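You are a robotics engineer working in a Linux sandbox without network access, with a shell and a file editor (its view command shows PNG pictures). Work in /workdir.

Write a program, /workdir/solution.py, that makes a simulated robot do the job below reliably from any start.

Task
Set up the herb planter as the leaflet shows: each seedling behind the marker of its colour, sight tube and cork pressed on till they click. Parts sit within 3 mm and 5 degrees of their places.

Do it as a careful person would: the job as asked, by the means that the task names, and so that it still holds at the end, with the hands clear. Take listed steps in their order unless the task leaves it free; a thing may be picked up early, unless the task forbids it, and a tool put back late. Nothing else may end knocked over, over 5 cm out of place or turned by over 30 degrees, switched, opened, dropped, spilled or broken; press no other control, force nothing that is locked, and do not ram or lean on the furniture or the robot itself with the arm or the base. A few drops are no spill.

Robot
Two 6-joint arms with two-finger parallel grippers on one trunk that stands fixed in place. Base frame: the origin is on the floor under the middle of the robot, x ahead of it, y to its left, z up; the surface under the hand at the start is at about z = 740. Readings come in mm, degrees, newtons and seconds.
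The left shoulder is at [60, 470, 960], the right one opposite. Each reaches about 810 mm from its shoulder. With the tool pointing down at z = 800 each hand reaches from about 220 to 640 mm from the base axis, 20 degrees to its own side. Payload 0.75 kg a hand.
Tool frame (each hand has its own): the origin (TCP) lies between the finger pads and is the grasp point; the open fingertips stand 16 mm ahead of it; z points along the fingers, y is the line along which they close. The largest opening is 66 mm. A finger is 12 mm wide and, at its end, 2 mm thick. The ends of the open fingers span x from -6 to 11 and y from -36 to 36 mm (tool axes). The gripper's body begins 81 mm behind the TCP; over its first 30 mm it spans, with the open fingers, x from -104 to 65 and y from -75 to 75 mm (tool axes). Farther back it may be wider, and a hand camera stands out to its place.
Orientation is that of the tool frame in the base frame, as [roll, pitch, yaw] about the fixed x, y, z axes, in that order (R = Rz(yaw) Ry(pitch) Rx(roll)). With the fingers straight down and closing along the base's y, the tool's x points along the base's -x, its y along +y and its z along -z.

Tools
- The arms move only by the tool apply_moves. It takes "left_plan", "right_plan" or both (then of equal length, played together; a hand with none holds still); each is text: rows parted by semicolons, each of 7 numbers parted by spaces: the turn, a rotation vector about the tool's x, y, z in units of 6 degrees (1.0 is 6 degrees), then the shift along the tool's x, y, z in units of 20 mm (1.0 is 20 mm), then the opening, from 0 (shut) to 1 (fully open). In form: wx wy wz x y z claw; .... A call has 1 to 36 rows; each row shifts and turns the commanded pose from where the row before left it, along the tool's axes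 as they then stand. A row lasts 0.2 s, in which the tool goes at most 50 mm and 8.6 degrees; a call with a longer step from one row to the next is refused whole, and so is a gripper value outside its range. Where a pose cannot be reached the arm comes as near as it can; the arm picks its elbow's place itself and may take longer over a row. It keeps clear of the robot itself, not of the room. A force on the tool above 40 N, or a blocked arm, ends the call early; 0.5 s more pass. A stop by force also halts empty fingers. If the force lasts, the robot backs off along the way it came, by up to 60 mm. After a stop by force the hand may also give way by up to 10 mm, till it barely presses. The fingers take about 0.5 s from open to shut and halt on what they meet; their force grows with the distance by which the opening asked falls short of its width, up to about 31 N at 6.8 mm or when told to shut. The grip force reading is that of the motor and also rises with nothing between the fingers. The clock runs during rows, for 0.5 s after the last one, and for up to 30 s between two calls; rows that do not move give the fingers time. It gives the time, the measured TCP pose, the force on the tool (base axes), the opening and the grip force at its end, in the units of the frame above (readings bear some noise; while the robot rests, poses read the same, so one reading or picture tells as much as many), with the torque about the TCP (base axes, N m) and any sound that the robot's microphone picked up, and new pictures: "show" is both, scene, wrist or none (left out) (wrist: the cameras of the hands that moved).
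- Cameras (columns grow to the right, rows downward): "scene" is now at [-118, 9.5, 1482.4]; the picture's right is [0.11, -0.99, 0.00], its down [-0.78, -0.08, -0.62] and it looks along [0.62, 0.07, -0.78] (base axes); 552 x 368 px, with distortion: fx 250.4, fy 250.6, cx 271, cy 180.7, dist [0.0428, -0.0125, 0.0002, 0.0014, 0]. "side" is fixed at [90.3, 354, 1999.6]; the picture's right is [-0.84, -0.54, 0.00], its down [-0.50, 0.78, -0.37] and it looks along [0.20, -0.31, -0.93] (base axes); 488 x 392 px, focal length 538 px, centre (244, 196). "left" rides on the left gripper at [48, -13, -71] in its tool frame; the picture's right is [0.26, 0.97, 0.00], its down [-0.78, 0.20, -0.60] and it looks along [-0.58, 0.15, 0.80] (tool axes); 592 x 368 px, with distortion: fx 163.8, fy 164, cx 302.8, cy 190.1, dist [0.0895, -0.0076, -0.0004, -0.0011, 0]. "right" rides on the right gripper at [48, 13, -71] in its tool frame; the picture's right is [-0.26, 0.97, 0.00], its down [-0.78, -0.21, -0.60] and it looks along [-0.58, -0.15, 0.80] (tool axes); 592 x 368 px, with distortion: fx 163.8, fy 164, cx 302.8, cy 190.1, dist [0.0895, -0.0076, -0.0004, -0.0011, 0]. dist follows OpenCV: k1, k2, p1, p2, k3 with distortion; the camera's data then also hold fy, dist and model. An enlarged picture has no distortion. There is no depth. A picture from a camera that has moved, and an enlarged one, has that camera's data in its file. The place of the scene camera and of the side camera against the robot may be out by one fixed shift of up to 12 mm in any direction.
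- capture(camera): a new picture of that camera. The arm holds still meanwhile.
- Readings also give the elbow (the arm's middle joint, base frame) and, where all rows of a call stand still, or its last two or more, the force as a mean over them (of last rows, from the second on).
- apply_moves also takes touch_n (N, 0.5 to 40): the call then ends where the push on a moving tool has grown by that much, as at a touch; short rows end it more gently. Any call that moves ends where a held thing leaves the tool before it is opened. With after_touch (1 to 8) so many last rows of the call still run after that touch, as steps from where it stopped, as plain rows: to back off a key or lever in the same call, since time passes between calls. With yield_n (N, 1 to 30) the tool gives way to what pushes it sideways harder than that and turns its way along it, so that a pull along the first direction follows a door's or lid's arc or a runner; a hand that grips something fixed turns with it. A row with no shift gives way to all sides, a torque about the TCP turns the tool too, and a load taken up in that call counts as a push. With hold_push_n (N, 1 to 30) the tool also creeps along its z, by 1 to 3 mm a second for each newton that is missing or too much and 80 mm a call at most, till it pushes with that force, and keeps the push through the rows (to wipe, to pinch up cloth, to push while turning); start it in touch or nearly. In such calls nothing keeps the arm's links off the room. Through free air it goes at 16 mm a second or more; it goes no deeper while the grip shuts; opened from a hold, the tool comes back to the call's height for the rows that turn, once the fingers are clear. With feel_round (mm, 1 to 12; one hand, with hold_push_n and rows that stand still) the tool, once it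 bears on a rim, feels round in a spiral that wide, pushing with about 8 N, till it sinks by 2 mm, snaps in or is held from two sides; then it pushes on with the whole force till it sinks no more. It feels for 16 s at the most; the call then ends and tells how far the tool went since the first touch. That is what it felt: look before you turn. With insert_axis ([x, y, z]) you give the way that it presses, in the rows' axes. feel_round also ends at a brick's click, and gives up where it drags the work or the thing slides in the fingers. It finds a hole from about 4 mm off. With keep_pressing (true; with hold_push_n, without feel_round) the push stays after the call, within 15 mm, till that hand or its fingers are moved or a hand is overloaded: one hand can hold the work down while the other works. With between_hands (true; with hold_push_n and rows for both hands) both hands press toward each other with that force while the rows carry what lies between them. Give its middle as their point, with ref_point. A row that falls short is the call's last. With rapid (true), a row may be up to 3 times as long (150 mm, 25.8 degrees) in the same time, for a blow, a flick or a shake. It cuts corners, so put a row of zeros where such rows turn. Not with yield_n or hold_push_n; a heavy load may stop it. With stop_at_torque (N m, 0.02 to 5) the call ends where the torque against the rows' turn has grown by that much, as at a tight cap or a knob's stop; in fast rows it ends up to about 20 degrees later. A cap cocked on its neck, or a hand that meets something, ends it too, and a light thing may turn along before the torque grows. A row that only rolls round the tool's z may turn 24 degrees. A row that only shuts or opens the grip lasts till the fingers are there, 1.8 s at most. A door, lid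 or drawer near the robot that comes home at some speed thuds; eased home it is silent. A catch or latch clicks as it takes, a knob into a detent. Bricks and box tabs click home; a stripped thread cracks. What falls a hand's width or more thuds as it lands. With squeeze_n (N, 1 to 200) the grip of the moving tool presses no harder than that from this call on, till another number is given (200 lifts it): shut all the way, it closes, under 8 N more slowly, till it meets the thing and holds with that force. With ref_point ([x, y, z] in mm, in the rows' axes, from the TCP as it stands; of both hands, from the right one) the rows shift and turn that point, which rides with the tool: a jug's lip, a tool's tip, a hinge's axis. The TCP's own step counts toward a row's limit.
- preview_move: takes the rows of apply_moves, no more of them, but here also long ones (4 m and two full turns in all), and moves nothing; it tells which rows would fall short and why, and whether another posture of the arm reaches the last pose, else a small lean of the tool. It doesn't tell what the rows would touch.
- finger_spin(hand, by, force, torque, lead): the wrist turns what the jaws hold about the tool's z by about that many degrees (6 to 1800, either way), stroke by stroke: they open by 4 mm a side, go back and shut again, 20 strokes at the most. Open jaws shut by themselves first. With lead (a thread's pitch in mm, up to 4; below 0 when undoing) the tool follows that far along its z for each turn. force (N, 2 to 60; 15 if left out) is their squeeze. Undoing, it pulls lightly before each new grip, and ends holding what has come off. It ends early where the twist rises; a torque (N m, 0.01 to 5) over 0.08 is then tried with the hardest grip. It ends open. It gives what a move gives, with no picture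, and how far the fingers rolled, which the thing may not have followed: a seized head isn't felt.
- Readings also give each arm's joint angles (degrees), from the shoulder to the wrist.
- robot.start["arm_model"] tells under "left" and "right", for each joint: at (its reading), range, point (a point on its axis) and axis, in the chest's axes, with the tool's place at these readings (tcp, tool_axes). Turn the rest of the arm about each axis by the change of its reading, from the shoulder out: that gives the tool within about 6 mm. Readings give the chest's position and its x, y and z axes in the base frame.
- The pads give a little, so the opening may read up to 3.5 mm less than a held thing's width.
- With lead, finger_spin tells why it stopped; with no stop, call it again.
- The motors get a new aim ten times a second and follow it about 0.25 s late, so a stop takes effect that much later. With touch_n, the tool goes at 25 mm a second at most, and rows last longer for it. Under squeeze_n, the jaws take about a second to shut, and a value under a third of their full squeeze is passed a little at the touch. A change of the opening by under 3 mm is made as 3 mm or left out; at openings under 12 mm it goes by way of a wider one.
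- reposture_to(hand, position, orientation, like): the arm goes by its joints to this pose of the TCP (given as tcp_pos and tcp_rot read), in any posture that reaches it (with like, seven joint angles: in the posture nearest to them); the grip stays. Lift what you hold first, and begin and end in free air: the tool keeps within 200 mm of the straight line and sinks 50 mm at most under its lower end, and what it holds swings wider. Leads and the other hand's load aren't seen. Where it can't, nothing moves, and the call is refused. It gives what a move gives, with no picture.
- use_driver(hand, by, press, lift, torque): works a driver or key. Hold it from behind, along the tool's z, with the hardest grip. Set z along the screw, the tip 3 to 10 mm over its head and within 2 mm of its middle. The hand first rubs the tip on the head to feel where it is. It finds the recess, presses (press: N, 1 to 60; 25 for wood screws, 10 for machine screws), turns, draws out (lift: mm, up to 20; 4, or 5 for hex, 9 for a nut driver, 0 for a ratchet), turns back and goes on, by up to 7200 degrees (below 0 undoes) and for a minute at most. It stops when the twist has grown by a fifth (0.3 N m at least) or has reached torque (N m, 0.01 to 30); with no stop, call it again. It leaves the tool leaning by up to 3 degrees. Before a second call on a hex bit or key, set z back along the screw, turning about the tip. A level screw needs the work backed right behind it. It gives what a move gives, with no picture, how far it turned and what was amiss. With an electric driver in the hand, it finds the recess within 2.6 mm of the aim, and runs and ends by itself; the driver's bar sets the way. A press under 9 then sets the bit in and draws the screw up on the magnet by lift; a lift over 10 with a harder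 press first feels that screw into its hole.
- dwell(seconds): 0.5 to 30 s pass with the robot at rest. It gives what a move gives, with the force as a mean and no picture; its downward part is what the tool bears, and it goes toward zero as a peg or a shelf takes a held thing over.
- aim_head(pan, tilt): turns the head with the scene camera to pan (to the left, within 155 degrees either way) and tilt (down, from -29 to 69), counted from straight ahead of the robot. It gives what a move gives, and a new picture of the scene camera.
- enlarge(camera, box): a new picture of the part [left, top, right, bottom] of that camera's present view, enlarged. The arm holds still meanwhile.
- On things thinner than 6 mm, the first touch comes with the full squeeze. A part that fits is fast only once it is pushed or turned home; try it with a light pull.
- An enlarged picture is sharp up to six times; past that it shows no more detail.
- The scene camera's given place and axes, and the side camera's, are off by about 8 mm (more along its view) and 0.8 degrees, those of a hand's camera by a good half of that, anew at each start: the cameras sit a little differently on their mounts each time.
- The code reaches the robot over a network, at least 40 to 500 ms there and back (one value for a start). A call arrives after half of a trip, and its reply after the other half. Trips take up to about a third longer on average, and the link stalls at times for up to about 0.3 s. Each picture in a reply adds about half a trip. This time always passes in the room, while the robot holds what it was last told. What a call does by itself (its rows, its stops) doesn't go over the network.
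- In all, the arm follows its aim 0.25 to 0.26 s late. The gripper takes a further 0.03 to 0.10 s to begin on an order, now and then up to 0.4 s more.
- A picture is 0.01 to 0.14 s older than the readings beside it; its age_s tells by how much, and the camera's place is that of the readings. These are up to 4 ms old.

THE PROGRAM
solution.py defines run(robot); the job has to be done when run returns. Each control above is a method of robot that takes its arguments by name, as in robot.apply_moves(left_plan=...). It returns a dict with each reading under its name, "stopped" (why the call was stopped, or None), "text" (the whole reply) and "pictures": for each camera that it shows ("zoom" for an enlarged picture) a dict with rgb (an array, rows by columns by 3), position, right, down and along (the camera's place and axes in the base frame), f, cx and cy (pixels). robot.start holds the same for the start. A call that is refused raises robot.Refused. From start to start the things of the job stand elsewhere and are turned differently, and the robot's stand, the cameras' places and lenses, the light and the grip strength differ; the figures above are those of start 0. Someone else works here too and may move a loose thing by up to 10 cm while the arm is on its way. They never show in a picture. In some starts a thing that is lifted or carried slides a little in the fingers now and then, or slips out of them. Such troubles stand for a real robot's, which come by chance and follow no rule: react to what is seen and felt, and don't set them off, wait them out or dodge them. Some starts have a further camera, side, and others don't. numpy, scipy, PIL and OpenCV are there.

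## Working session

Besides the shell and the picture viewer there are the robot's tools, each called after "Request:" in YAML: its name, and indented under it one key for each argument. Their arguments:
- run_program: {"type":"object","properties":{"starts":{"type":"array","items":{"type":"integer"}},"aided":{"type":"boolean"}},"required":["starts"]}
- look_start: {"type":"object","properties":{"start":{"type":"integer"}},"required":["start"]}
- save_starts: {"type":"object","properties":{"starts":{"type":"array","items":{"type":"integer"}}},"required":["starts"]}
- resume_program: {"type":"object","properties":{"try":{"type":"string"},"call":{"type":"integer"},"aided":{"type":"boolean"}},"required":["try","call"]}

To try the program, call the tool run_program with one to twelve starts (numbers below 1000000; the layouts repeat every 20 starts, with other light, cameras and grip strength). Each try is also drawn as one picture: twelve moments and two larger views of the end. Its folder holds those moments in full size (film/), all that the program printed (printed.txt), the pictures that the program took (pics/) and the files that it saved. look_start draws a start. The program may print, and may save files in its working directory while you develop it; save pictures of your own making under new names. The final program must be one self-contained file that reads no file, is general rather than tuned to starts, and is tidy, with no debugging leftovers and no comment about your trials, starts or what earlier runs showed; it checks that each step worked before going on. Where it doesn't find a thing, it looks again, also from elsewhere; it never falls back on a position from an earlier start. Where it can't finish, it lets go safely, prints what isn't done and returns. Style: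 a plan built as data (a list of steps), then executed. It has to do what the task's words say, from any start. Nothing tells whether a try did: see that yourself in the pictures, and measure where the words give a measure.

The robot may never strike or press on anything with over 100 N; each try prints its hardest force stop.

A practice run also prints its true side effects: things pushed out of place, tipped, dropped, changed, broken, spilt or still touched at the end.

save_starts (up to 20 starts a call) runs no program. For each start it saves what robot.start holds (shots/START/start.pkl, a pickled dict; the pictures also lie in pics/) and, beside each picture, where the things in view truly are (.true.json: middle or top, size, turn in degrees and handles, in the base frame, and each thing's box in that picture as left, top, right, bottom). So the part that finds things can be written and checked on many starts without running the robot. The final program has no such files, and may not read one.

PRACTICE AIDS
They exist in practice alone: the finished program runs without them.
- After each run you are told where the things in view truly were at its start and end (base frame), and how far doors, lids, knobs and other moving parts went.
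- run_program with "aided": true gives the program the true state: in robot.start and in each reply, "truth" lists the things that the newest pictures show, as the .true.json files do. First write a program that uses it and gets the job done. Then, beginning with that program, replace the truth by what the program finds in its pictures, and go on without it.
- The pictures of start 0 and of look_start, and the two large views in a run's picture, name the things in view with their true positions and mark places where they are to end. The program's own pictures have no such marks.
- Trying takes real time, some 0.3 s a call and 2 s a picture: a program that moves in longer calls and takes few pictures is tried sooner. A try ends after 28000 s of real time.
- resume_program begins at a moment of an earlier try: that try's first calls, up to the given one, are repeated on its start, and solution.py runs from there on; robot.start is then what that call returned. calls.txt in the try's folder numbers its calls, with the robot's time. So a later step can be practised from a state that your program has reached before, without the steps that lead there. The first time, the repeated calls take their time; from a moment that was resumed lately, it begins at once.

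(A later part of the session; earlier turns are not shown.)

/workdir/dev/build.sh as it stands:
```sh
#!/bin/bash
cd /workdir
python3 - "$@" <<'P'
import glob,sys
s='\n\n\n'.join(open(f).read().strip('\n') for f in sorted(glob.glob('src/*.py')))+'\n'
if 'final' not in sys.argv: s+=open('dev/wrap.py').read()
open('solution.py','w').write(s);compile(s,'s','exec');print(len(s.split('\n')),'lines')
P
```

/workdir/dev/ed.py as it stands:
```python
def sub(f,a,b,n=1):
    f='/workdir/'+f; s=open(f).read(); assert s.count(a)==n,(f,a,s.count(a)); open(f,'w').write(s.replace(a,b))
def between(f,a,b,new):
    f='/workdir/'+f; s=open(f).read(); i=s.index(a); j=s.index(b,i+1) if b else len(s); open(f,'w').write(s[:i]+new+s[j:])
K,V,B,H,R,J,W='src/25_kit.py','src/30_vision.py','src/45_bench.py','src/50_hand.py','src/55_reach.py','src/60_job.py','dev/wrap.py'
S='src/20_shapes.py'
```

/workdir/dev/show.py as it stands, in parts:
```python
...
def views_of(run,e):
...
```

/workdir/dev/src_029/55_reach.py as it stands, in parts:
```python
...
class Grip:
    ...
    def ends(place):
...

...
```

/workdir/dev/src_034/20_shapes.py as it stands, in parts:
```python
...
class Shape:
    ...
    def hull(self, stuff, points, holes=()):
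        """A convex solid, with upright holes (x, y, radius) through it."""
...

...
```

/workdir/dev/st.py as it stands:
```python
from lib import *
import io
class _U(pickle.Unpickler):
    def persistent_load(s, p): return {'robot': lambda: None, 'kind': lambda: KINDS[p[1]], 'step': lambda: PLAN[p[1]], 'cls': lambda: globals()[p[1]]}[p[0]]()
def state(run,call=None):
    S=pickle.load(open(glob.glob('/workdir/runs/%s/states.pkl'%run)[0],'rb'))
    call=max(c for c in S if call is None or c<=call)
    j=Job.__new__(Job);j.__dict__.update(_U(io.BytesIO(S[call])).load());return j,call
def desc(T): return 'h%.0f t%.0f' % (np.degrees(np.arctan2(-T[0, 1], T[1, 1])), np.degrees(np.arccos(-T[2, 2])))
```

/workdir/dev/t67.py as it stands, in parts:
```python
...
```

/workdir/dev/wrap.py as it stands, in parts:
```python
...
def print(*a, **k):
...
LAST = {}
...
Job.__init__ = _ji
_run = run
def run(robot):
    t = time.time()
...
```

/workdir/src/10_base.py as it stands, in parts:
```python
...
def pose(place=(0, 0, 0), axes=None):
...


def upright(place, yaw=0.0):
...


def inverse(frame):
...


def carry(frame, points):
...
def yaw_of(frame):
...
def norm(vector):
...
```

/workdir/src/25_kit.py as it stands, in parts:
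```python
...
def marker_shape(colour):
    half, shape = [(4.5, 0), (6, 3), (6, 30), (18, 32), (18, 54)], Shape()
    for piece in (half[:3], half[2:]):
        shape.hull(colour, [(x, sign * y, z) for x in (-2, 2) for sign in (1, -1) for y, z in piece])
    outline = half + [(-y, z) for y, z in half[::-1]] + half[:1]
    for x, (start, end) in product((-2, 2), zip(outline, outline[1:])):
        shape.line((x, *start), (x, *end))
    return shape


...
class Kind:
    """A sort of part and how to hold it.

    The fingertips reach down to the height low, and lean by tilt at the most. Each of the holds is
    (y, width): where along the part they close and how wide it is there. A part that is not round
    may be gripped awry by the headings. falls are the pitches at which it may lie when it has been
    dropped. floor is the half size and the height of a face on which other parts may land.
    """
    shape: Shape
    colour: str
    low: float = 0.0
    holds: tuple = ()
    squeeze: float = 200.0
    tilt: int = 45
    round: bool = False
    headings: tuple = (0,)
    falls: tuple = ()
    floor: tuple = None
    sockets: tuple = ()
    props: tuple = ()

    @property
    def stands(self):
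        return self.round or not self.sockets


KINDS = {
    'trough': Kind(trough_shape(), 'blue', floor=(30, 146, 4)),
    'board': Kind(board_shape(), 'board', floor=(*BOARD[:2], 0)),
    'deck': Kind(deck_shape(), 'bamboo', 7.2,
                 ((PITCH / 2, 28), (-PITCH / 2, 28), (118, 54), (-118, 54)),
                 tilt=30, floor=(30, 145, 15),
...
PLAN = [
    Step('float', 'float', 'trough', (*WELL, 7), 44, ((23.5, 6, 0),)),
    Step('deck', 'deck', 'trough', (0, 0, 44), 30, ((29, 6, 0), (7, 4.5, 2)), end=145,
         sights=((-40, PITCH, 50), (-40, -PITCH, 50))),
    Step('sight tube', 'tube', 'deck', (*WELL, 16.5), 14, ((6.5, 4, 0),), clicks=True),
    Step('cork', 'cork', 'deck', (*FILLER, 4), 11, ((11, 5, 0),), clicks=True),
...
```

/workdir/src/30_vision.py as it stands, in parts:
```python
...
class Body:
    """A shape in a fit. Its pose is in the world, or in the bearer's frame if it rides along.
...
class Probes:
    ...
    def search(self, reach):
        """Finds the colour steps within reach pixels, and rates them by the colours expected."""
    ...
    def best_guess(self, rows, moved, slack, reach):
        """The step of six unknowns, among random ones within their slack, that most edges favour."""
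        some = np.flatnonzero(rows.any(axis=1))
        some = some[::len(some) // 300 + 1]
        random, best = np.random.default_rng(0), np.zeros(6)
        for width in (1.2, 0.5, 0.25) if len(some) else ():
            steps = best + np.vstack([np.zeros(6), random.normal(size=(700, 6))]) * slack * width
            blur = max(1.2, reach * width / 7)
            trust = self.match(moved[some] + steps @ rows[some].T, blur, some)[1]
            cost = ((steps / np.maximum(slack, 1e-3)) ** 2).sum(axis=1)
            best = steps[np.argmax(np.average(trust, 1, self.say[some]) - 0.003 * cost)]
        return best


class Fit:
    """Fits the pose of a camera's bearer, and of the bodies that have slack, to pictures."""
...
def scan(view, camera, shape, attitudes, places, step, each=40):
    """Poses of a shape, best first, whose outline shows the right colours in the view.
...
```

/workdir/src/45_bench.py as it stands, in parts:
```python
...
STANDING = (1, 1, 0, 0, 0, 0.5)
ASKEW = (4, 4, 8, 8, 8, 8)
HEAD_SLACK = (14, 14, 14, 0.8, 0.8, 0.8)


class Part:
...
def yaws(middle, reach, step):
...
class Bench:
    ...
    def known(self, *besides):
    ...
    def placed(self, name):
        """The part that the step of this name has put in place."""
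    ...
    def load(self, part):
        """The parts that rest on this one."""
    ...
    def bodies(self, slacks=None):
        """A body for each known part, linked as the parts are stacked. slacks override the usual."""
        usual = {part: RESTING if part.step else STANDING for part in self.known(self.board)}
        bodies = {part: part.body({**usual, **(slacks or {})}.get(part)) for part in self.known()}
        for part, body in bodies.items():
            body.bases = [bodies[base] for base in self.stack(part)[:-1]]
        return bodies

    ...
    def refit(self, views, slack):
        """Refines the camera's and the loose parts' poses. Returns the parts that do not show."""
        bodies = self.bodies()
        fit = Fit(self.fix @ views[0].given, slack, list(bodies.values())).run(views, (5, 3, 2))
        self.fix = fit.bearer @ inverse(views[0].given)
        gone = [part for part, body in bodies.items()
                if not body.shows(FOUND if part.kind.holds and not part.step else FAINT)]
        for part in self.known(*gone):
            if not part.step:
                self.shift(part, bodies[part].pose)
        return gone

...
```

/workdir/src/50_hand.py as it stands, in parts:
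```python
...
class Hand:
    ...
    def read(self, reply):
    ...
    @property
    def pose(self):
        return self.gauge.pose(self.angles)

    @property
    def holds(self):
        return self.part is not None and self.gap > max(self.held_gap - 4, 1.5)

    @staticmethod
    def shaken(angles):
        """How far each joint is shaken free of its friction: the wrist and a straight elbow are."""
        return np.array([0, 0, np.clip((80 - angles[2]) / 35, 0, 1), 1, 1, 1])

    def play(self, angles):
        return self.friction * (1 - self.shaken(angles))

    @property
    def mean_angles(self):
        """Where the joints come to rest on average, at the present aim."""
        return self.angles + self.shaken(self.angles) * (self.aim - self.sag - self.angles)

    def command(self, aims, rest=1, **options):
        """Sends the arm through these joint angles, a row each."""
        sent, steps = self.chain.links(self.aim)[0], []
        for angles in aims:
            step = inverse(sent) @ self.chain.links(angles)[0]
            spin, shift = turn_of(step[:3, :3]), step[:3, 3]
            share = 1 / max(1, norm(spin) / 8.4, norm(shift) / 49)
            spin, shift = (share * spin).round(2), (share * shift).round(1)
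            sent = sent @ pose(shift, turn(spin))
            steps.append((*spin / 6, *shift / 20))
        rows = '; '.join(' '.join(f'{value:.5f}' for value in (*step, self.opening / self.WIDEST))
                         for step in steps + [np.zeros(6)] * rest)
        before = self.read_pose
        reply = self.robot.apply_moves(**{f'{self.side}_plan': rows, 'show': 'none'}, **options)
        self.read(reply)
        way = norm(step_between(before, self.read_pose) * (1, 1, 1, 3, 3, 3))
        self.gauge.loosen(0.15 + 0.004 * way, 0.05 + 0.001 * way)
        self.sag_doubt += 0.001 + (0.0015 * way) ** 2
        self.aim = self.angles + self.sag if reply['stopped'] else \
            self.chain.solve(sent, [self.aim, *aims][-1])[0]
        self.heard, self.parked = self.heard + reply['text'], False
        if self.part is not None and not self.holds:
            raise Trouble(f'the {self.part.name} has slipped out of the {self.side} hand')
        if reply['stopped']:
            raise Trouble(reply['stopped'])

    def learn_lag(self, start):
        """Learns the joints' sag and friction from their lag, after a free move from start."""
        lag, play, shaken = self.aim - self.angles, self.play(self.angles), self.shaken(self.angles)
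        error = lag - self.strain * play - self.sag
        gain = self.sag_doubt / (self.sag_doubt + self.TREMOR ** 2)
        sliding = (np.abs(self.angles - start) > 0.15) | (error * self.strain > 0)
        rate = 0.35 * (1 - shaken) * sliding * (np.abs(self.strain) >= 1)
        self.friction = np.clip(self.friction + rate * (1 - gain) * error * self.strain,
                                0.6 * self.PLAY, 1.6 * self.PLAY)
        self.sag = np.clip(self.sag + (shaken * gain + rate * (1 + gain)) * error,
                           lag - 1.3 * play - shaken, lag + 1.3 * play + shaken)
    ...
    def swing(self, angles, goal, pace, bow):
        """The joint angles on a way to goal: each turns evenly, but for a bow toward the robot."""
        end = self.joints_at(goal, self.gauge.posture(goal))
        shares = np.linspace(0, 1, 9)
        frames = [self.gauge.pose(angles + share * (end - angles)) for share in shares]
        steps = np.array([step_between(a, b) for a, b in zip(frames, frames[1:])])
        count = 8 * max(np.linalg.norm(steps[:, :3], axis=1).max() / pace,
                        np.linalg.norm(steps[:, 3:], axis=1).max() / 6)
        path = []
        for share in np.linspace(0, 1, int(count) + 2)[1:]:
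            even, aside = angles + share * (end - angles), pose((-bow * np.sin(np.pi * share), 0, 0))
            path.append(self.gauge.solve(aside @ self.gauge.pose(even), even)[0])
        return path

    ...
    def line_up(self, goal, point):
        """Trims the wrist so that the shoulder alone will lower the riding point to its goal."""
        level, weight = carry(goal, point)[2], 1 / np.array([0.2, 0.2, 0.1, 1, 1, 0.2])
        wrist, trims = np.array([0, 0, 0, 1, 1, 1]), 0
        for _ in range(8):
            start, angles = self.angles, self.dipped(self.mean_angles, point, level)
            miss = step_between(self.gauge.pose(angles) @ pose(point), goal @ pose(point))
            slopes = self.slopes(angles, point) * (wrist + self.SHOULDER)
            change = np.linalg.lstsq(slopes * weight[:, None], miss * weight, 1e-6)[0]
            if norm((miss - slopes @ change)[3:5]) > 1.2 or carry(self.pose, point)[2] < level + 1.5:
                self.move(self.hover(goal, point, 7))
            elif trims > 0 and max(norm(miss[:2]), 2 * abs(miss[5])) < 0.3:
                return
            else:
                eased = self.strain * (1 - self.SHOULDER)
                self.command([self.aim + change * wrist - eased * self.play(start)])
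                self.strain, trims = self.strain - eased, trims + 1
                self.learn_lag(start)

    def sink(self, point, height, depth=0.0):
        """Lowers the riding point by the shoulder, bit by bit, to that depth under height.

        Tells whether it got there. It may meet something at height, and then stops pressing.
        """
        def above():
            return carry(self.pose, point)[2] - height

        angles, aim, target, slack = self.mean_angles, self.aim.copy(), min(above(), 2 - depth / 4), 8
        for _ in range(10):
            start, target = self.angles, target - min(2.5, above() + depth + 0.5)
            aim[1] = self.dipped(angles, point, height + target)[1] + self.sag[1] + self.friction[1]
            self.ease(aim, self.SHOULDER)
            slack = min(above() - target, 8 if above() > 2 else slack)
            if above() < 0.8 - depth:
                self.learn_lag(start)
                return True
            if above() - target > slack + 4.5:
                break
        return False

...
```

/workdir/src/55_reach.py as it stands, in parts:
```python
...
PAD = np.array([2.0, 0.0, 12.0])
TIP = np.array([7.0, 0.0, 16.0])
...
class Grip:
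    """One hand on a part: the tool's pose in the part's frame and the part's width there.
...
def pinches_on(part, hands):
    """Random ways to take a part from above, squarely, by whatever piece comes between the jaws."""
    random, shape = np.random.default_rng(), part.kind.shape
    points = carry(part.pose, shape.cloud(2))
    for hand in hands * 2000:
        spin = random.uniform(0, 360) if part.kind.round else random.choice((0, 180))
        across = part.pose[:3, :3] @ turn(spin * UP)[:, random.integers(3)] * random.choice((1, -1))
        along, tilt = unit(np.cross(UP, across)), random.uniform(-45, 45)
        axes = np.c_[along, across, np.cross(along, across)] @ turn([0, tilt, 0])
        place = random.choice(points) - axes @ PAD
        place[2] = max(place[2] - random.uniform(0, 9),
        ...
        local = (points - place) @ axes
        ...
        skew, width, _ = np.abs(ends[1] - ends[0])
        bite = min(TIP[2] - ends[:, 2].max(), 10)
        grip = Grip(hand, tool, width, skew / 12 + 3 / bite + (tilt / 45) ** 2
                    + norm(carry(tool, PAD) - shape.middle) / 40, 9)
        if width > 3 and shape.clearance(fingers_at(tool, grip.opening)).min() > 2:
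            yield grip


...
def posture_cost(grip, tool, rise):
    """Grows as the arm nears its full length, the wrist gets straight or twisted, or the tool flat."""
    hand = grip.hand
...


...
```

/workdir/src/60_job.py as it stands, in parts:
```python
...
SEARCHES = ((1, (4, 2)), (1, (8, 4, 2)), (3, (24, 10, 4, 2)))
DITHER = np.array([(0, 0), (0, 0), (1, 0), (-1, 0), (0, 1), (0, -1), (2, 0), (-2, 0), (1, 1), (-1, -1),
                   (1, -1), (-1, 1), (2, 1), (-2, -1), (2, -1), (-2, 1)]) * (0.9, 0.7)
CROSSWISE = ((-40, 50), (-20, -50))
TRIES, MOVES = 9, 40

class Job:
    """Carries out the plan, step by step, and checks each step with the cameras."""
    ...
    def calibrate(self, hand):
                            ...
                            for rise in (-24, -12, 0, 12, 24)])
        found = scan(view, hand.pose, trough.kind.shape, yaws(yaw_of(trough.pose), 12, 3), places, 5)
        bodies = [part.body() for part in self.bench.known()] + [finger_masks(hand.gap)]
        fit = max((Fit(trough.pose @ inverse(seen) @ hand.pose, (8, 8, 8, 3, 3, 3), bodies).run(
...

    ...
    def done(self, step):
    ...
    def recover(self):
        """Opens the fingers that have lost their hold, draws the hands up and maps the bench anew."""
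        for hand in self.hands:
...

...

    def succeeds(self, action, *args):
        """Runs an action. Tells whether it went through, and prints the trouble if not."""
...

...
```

```bash
cd /workdir/dev; python3 - <<'P'
from ed import *
sub(R,"""        bite = min(TIP[2] - ends[:, 2].max(), 10)
        grip = Grip(hand, tool, width, skew / 12 + 3 / bite + (tilt / 45) ** 2
                    + norm(carry(tool, PAD) - shape.middle) / 40, 9)
        if width > 3 and shape""","""        bite = TIP[2] - ends[:, 2].max()
        grip = Grip(hand, tool, width, skew / 12 + 3 / bite + (tilt / 45) ** 2
                    + norm(carry(tool, PAD) - shape.middle) / 40, 9)
        if min(width, bite) > 3 and shape""")
P
python3 t67.py; for r in ../runs/032* ../runs/029*; do echo -n "$(basename $r): "; awk '/PUT [a-z]* marker/{f=1} /FETCH|survey/{if(f&&l)printf "%s; ",l; f=0;l=""} f&&/ off /{l=$0; sub(/.*off /,"",l); sub(/ gap.*/,"",l)} END{print ""}' $r/dev.txt | sed -E 's/ +/ /g'; done
```

```text
029_start140  ba +0.5 (+0) ch -0.1 (+0) pa -0.2 (+0) [1374. 1374.]
029_start141  ba +0.6 (+1) ch -0.0 (+0) pa -0.7 (+0) [1404. 1404.]
029_start142  ba -1.6 (-2) ch +0.4 (+0) pa -0.5 (+0) [1445. 1445.]
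029_start143  ba +0.3 (+1) ch +0.2 (+0) pa -0.2 (+0) [1342. 1342.]
029_start144  ba +0.4 (+0) ch +0.7 (+1) pa -0.4 (+0) [1467. 1467.]
029_start145  ba +0.2 (+0) ch +0.3 (+0) pa -0.2 (+0) [1448. 1448.]
029_start147  ba +0.6 (+0) ch +1.4 (+1) pa -0.2 (+0) [1474. 1474.]
029_start149  ba +0.1 (+0) ch -0.8 (+0) pa -0.6 (+0) [1280. 1280.]
029_start152  ba -0.6 (-2) ch +0.5 (+0) pa +0.3 (+0) [1468. 1468.]
029_start156  ba +1.4 (+2) ch -0.3 (+0) pa -0.6 (+0) [1476. 1476.]
029_start158  ba -0.8 (-1) ch -1.1 (-1) pa -0.7 (-1) [1370. 1370.]
029_start159  ba -1.3 (-2) ch -0.1 (+0) pa -0.5 (+0) [1513. 1513.]
032_start180  ba -0.1 (+0) ch +0.0 (+0) pa +0.2 (+0) [1275. 1275.]
032_start186  ba +1.1 (+0) ch -2.3 (-4) pa +0.4 (+0) [1532. 1532.]
032_start188  ba +0.0 (+0) ch -0.2 (+0) pa -1.4 (+0) [1420. 1420.]
032_start190  ba +0.1 (-1) ch +0.9 (+0) pa +0.4 (+1) [1443. 1443.]
032_start180: [ 0.3 0.1 0.7 0.1 -0.8 -1.1]; [ 0.5 0. 0.1 -0.3 0.2 -0.3]; [ 0. -0.1 -0.3 -0.1 -0.4 0.1]; 
032_start186: [-0.4 -0.3 0.6 0.2 -0.7 0.4]; [ 0.2 0.7 -0.1 0.7 0.4 -1.1]; [ 0.4 0.5 -0. -0.1 -0.2 0.5]; 
032_start188: [ 1.8 1. 0.4 0.1 -1.2 -0. ]; [ 0.6 0.3 0.5 -0.2 -0.6 0.2]; [-0.1 -0.7 0.3 -0.1 -0.4 -0.4]; 
032_start190: [ 0.1 0.7 0.3 0.7 -0. -0.1]; [-0.3 0.7 0.1 0. 0.2 0.8]; [-0.2 -0.1 0.3 -0.1 0.3 0.5]; 
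029_start140: [ 0.8 -0.5 0.4 0. -1.3 0. ]; [-0.1 -0.4 0.4 -0.1 0. -0.5]; [-0.4 -0.7 -0. -0.1 0.2 -0.2]; 
029_start141: [ 1.3 0.4 0.2 -0.1 -1.1 0.4]; [ 0.5 -1. -0.2 -0.3 -0. -0.1]; [ 0.3 -0.6 -0.4 -0.5 0.3 -0.5]; 
029_start142: [ 0.6 0.4 0.2 0.5 -0.5 -0.8]; [ 0.3 -0.1 0.3 -0.1 -0.2 0.3]; [ 0.1 -1. -0.4 -0.3 -0.5 -0.3]; 
029_start143: [ 0.7 -0.6 0.3 -0.4 -0.6 -0. ]; [-0. -0.6 -0.2 -0.7 0.4 0. ]; [ 0.5 0.2 0.3 -0.1 0.1 -0.3]; 
029_start144: [ 1.7 -0. 0.1 0.2 -1.4 0. ]; [ 0.5 -0.6 0.1 -0.2 -0. 0.5]; [ 0.4 -1. -0.1 -0.3 -0.1 -0.6]; 
029_start145: [ 0.4 0.1 0.3 0. -0.6 -0.9]; [ 0.5 -0.5 -0.2 -0.2 -0.4 0.2]; [ 0.7 0.2 0.3 -0.1 0.2 0. ]; 
029_start147: [ 1.5 0.9 0.3 -0.3 -1. -0.8]; [ 0.5 0.5 0.2 -0.1 0. 1.3]; [-0.1 -0.6 0. 0.2 -0.1 0.3]; 
029_start149: [ 0.4 -0.6 0.3 -0.1 -0.4 -0.2]; [ 1.1 -0.1 0.5 -0.1 -0.1 0.3]; [ 0. -0.6 0.4 0.3 -0.2 0.1]; 
029_start152: [ 0.9 -0.5 0.6 0.2 -1.1 -1.8]; [-0.1 -0.6 0. 0. -0.5 -0.2]; [ 0.7 0.4 0.7 -0.2 -0.9 0.5]; 
029_start156: [ 1.5 0.5 0.2 -0.5 -0.8 0. ]; [ 0.6 0.1 -0. -0.1 0.2 -0.3]; [-0.1 -0.1 0.1 -0. -0.5 -0.3]; 
029_start158: [ 0.5 0.4 0.7 -0.1 -0.3 -0.2]; [ 0.7 0.6 0.1 -0. 0. 0. ]; [-0.9 0.4 0.4 -0. 0.6 -0.4]; 
029_start159: [ 0.4 0.3 0.2 0.7 -0.3 -1.1]; [ 0.5 0.2 -0.3 -0.6 0.1 -0.7]; [-0.3 -1.2 -0.5 -0.4 -0.3 -0.3]; 
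```

```bash
cd /workdir; dev/lg 032_start186 560 660 | grep -v "fit" | head -70
```

```text
#561 sink 4 [-1.1 0.6 -7.9 0.2 0.1 -0.3] F [-0.6 1.3 1.3]
#563 off [0.3 0.6 9.5 0.3 -1.5 -0.3] gap 34.6 F [-0.6 1.3 1.3]
#566 off [1.7 -0.7 0.4 0.3 -1.9 -0.7] gap 34.6 F [-6.3 4.6 4.6]
#571 off [-0.4 -0.3 0.6 0.2 -0.7 0.4] gap 47.9 F [1.2 -0.2 -3.4]
#571 FETCH chives marker [490.8 -150.8 752] lean 0 right h15 t50 t 827.5
#581 line_up 3 [0 0.1 0 0.2 -0.1 0] up 5.4
#582 sink 1 [0.1 1.3 0.5 0.5 -0.1 0.1] F [-0.8 0.3 2.6]
#583 shut 34.3
#587 PUT chives marker gap 34.3 h14 t50
#590 off [-2.7 1.1 26.5 -0.5 2.1 0.3] gap 34.3 F [1 1.3 1.9]
#593 off [-0.6 -0.7 17.8 0 0.5 -0.2] gap 34.3 F [5.8 8.4 -2.1]
#596 line_up 3 [-0.1 -0.3 0 0.1 0.1 0] up 3.6
#599 sink 3 [-0.1 0.1 -0.5 0.2 -0.2 0.1] F [-4.1 -4.7 4.4]
#602 off [-0.6 0 19.8 0.3 0.1 -0.1] gap 34.3 F [4.7 8 -3.2]
#604 line_up 2 [-0.2 0.1 0 0.1 0.2 0] up 3.6
#607 sink 3 [0.7 1.2 -0.3 -0.3 -0.3 0.3] F [1.2 3.2 5.8]
#610 off [-0.6 1.9 25.1 0.3 0.2 0.5] gap 34.3 F [7.2 8.9 -3.4]
#612 line_up 2 [-0.1 0.1 0 0 0.5 0] up 9.2
#616 sink 4 [0.8 0.1 0 -0.2 0.1 0.3] F [-1.8 -3.4 6.2]
#619 off [0 0.5 20.7 0 -0.6 0] gap 34.3 F [2.8 3.6 -2.7]
#621 line_up 2 [0.1 0 0 -0.1 -0.5 0] up 5.4
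#624 sink 3 [0.2 0.6 -0.8 0.1 -0.5 0] F [0.5 2 1.7]
#627 off [0.4 0.8 24.5 0.1 -0.5 0.2] gap 34.3 F [4.3 6.3 -2.7]
#629 line_up 2 [0.1 -0.2 0 0 0 0] up 8.2
#633 sink 4 [0.1 0.8 -0.4 0.2 0 0] F [0.6 1.8 4.2]
#636 off [-0.3 1.1 24.8 0.5 -0.1 -0.3] gap 34.0 F [5.9 9.5 -3.4]
#639 line_up 3 [-0.1 0 0 -0.4 -0.1 0] up 9.7
#646 sink 7 [-1.3 -0.2 -9.8 -0.8 0.3 0.1] F [-2.8 -3.3 2.4]
#648 off [-2.3 -0.6 8 -0.4 3 0.1] gap 34.0 F [-2.8 -3.3 2.4]
#651 off [-4.9 0.7 1.4 0 8.5 -0.4] gap 34.0 F [1.4 1.2 2.9]
#656 off [0.2 0.7 -0.1 0.7 0.4 -1.1] gap 46.9 F [3.5 4.5 -2.6]
#656 FETCH parsley marker [560.8 -150.9 752] lean 0 right h-1 t35 t 945.6
```

```bash
cd /workdir/dev; python3 - <<'P'
from ed import *
sub(B,'''        """Refines the camera's and the loose parts' poses. Returns the parts that do not show."""
        bodies = self.bodies()
''','''        """Refines the camera's and the loose parts' poses. Returns the parts that are amiss."""
        markers = [part for part in self.known() if part.step and not part.kind.stands]
        bodies = self.bodies(dict.fromkeys(markers, SWIVELLING))
''')
sub(B,"""        for part in self.known(*gone):
""","""        for part in markers:
            twist = yaw_of(inverse(bodies[self.trough].pose) @ bodies[part].pose)
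            if abs((twist + 90) % 180 - 90) > TWIST:
                gone.append(part)
        for part in self.known(*gone):
""")
sub(B,"ASKEW = (4","SWIVELLING = (1, 1, 0, 0, 0, 5)\nASKEW = (4")
sub(B,"HEAD_SLACK = (14, 14, 14, 0.8, 0.8, 0.8)\n","HEAD_SLACK = (14, 14, 14, 0.8, 0.8, 0.8)\nTWIST = 2.8\n")
P
cat > t73.py <<'P'
from st import *
from show import picmap,views_of
for run in sorted(glob.glob('/workdir/runs/032*')+glob.glob('/workdir/runs/029*')+glob.glob('/workdir/runs/036*')):
    e=pickle.load(open(run+'/log.pkl','rb'))[-1]; out=''
    V=views_of(run,e)
    bs=[Body(KINDS[b['name']].shape,b['before'],SWIVELLING if 'marker' in b['name'] else b['slack']) for b in e['bodies']]
    for b in bs[2:]: b.bases=[bs[0]]
    Fit(e['out'][0],(1,1,1,.1,.1,.1),bs).run(V,(5,3,2))
    Ti=inverse(bs[0].pose)
    for b,q in zip(bs,e['bodies']):
        if 'marker' in q['name']:
            t=[t for t in e['truth'] if t['name']==q['name']][0]; d=[t for t in e['truth'] if 'deck' in t['name']][0]
            out+=' %s %+.1f (%+.0f)'%(q['name'][:2],yaw_of(Ti@b.pose),t['yaw']-d['yaw'])
    print(run[-12:],out)
P
python3 t73.py
```

```text
029_start140  ba +0.5 (+0) ch -0.1 (+0) pa -0.2 (+0)
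029_start141  ba +0.7 (+1) ch -0.0 (+0) pa -0.7 (+0)
029_start142  ba -1.6 (-2) ch +0.4 (+0) pa -0.5 (+0)
029_start143  ba +0.3 (+1) ch +0.2 (+0) pa -0.2 (+0)
029_start144  ba +0.5 (+0) ch +0.6 (+1) pa -0.4 (+0)
029_start145  ba +0.2 (+0) ch +0.3 (+0) pa -0.1 (+0)
029_start147  ba +0.6 (+0) ch +1.4 (+1) pa -0.2 (+0)
029_start149  ba +0.2 (+0) ch -0.8 (+0) pa -0.6 (+0)
029_start152  ba -0.6 (-2) ch +0.5 (+0) pa +0.3 (+0)
029_start156  ba +1.3 (+2) ch -0.4 (+0) pa -0.6 (+0)
029_start158  ba -0.8 (-1) ch -1.1 (-1) pa -0.7 (-1)
029_start159  ba -1.2 (-2) ch +0.0 (+0) pa -0.5 (+0)
032_start180  ba -0.0 (+0) ch +0.1 (+0) pa +0.2 (+0)
032_start186  ba +1.2 (+0) ch -2.3 (-4) pa +0.5 (+0)
032_start188  ba -0.0 (+0) ch -0.2 (+0) pa -1.4 (+0)
032_start190  ba +0.2 (-1) ch +0.9 (+0) pa +0.4 (+1)
```

```bash
cd /workdir/dev; python3 - <<'P'
from ed import *
sub(B,"TWIST = 2.8","TWIST = 2.4")
between(J,"    def succeeds(self",None,'''    @staticmethod
    def succeeds(action, *args):
        """Runs an action. Tells whether it went through, and prints the trouble if not."""
        try:
            action(*args)
        except Exception as trouble:
            print(f'{type(trouble).__name__}: {trouble}')
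            return False
        return True

    def carry_out(self, step):
        """Works at a step till it is done, and sets out anew after each trouble."""
        troubles, mapped = 0, self.bench.board.pose is not None
        self.doubted.clear()
        for _ in range(MOVES):
            if troubles == TRIES or self.done(step) or not self.bench.placed(step.base):
                break
            mapped = self.succeeds(self.advance, step) if mapped else self.succeeds(self.recover)
            troubles += not mapped
        return self.done(step)

    def finish(self):
        """Empties and parks the hands. Returns the steps that a last survey shows to be open."""
        for _ in range(3):
            emptied = self.succeeds(self.put_back)
            if self.succeeds(self.recover) and emptied:
                break
        return [step for step in PLAN if not self.done(step)]


def run(robot):
    job = Job(robot)
    for _ in range(PASSES):
        for step in PLAN:
            if not job.carry_out(step):
                break
        undone = job.finish()
        if not undone:
            print('The planter is set up.')
            return
    print('Not done:', ', '.join(step.name for step in undone))
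''')
sub(J,"TRIES, MOVES = 9, 40","PASSES, TRIES, MOVES = 3, 9, 40")
P
grep -n "mapped and self.done" src_034/60_job.py; cd ..; awk 'length>100{print FILENAME": "FNR": "length}' src/*.py; python3 -m pyflakes --version; python3 -m pylint --version
```

```text
373:            if troubles == TRIES or mapped and self.done(step):
src/25_kit.py: 85: 101
src/30_vision.py: 209: 101
src/45_bench.py: 122: 101
src/50_hand.py: 198: 101
src/50_hand.py: 232: 101
src/50_hand.py: 250: 102
src/55_reach.py: 134: 103
src/60_job.py: 7: 103
src/60_job.py: 58: 101
src/60_job.py: 338: 102
python3.13: No module named pyflakes
python3.13: No module named pylint
```

```bash
cd /workdir/dev; python3 - <<'P'
from ed import *
sub(J,"""            if troubles == TRIES or self.done(step) or not self.bench.placed(step.base):
""","""            if troubles == TRIES or mapped and (self.done(step) or not self.bench.placed(step.base)):
""")
sub(J,"""            if troubles == TRIES or mapped and (self.done(step) or not self.bench.placed(step.base)):
""","""            workable = self.bench.placed(step.base) and not self.done(step)
            if troubles == TRIES or mapped and not workable:
""")
sub(K,"""        shape.hull(colour, [(x, sign * y, z) for x in (-2, 2) for sign in (1, -1) for y, z in piece])
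""","""        shape.hull(colour, [(x, sign * y, z)
                            for x in (-2, 2) for sign in (1, -1) for y, z in piece])
""")
sub(V,'"""The step of six unknowns, among random ones within their slack, that most edges favour."""','"""The step of six unknowns, among random ones in their slack, that most edges favour."""')
sub(B,'"""A body for each known part, linked as the parts are stacked. slacks override the usual."""','"""A body for each known part, linked as they are stacked. slacks override the usual."""')
sub(H,"""            even, aside = angles + share * (end - angles), pose((-bow * np.sin(np.pi * share), 0, 0))
""","""            even = angles + share * (end - angles)
            aside = pose((-bow * np.sin(np.pi * share), 0, 0))
""")
sub(H,"""            if norm((miss - slopes @ change)[3:5]) > 1.2 or carry(self.pose, point)[2] < level + 1.5:
""","""            leans = norm((miss - slopes @ change)[3:5]) > 1.2
            if leans or carry(self.pose, point)[2] < level + 1.5:
""")
sub(H,"""        angles, aim, target, slack = self.mean_angles, self.aim.copy(), min(above(), 2 - depth / 4), 8
""","""        angles, aim = self.mean_angles, self.aim.copy()
        target, slack = min(above(), 2 - depth / 4), 8
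""")
sub(R,'"""Grows as the arm nears its full length, the wrist gets straight or twisted, or the tool flat."""','"""Grows with a stretched arm, a straight or twisted wrist and a flat tool."""')
sub(J,"""DITHER = np.array([(0, 0), (0, 0), (1, 0), (-1, 0), (0, 1), (0, -1), (2, 0), (-2, 0), (1, 1), (-1, -1),
                   (1, -1), (-1, 1), (2, 1), (-2, -1), (2, -1), (-2, 1)]) * (0.9, 0.7)""","""DITHER = np.array([(0, 0), (0, 0), (1, 0), (-1, 0), (0, 1), (0, -1), (2, 0), (-2, 0), (1, 1),
                   (-1, -1), (1, -1), (-1, 1), (2, 1), (-2, -1), (2, -1), (-2, 1)]) * (0.9, 0.7)""")
sub(J,"""        found = scan(view, hand.pose, trough.kind.shape, yaws(yaw_of(trough.pose), 12, 3), places, 5)
""","""        attitudes = yaws(yaw_of(trough.pose), 12, 3)
        found = scan(view, hand.pose, trough.kind.shape, attitudes, places, 5)
""")
sub(J,'"""Opens the fingers that have lost their hold, draws the hands up and maps the bench anew."""','"""Opens fingers that have lost their hold, draws the hands up and maps the bench anew."""')
sub(K,"""    dropped. floor is the half size and the height of a face on which other parts may land.
""","""    dropped. floor is the half size and the height of a face on which other parts may land. sockets
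    are places on the board that keep it upright. Each of the props is (place, pitches, favour): a
    way in which it may come to rest on the trough, and how much that counts in a search.
""")
sub(W,"""_run = run
""","""def _succ(action, *args):
    try: action(*args)
    except Exception as e:
        print('Trouble:', e) if isinstance(e, (Trouble, LAST['robot'].Refused)) else print('CRASH', traceback.format_exc())
        return False
    return True
Job.succeeds = staticmethod(_succ)
_run = run
""")
P
cd ..; awk 'length>100{print FILENAME": "FNR": "length}' src/*.py
cat > dev/unused.py <<'P'
import ast,re,glob
s='\n'.join(open(f).read() for f in sorted(glob.glob('/workdir/src/*.py')))
t=ast.parse(s); names=set()
for n in ast.walk(t):
    if isinstance(n,(ast.FunctionDef,ast.ClassDef)): names.add(n.name)
    if isinstance(n,ast.Name) and isinstance(n.ctx,ast.Store): names.add(n.id)
    if isinstance(n,ast.Attribute) and isinstance(n.ctx,ast.Store): names.add(n.attr)
    if isinstance(n,ast.alias): names.add((n.asname or n.name))
used={n.id for n in ast.walk(t) if isinstance(n,ast.Name) and isinstance(n.ctx,ast.Load)}|{n.attr for n in ast.walk(t) if isinstance(n,ast.Attribute) and isinstance(n.ctx,ast.Load)}
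print(sorted(names-used))
for f in ast.walk(t):
    if isinstance(f,ast.FunctionDef):
        L={n.id for n in ast.walk(f) if isinstance(n,ast.Name) and isinstance(n.ctx,ast.Load)}
        St={n.id for n in ast.walk(f) if isinstance(n,ast.Name) and isinstance(n.ctx,ast.Store)}|{a.arg for a in f.args.args}
        if St-L-{'_','self'}: print(f.name,St-L-{'_','self'})
P
python3 dev/unused.py; echo '{}' > dev/opt.json; dev/build.sh
```

```text
['_', '__init__']
2387 lines
```

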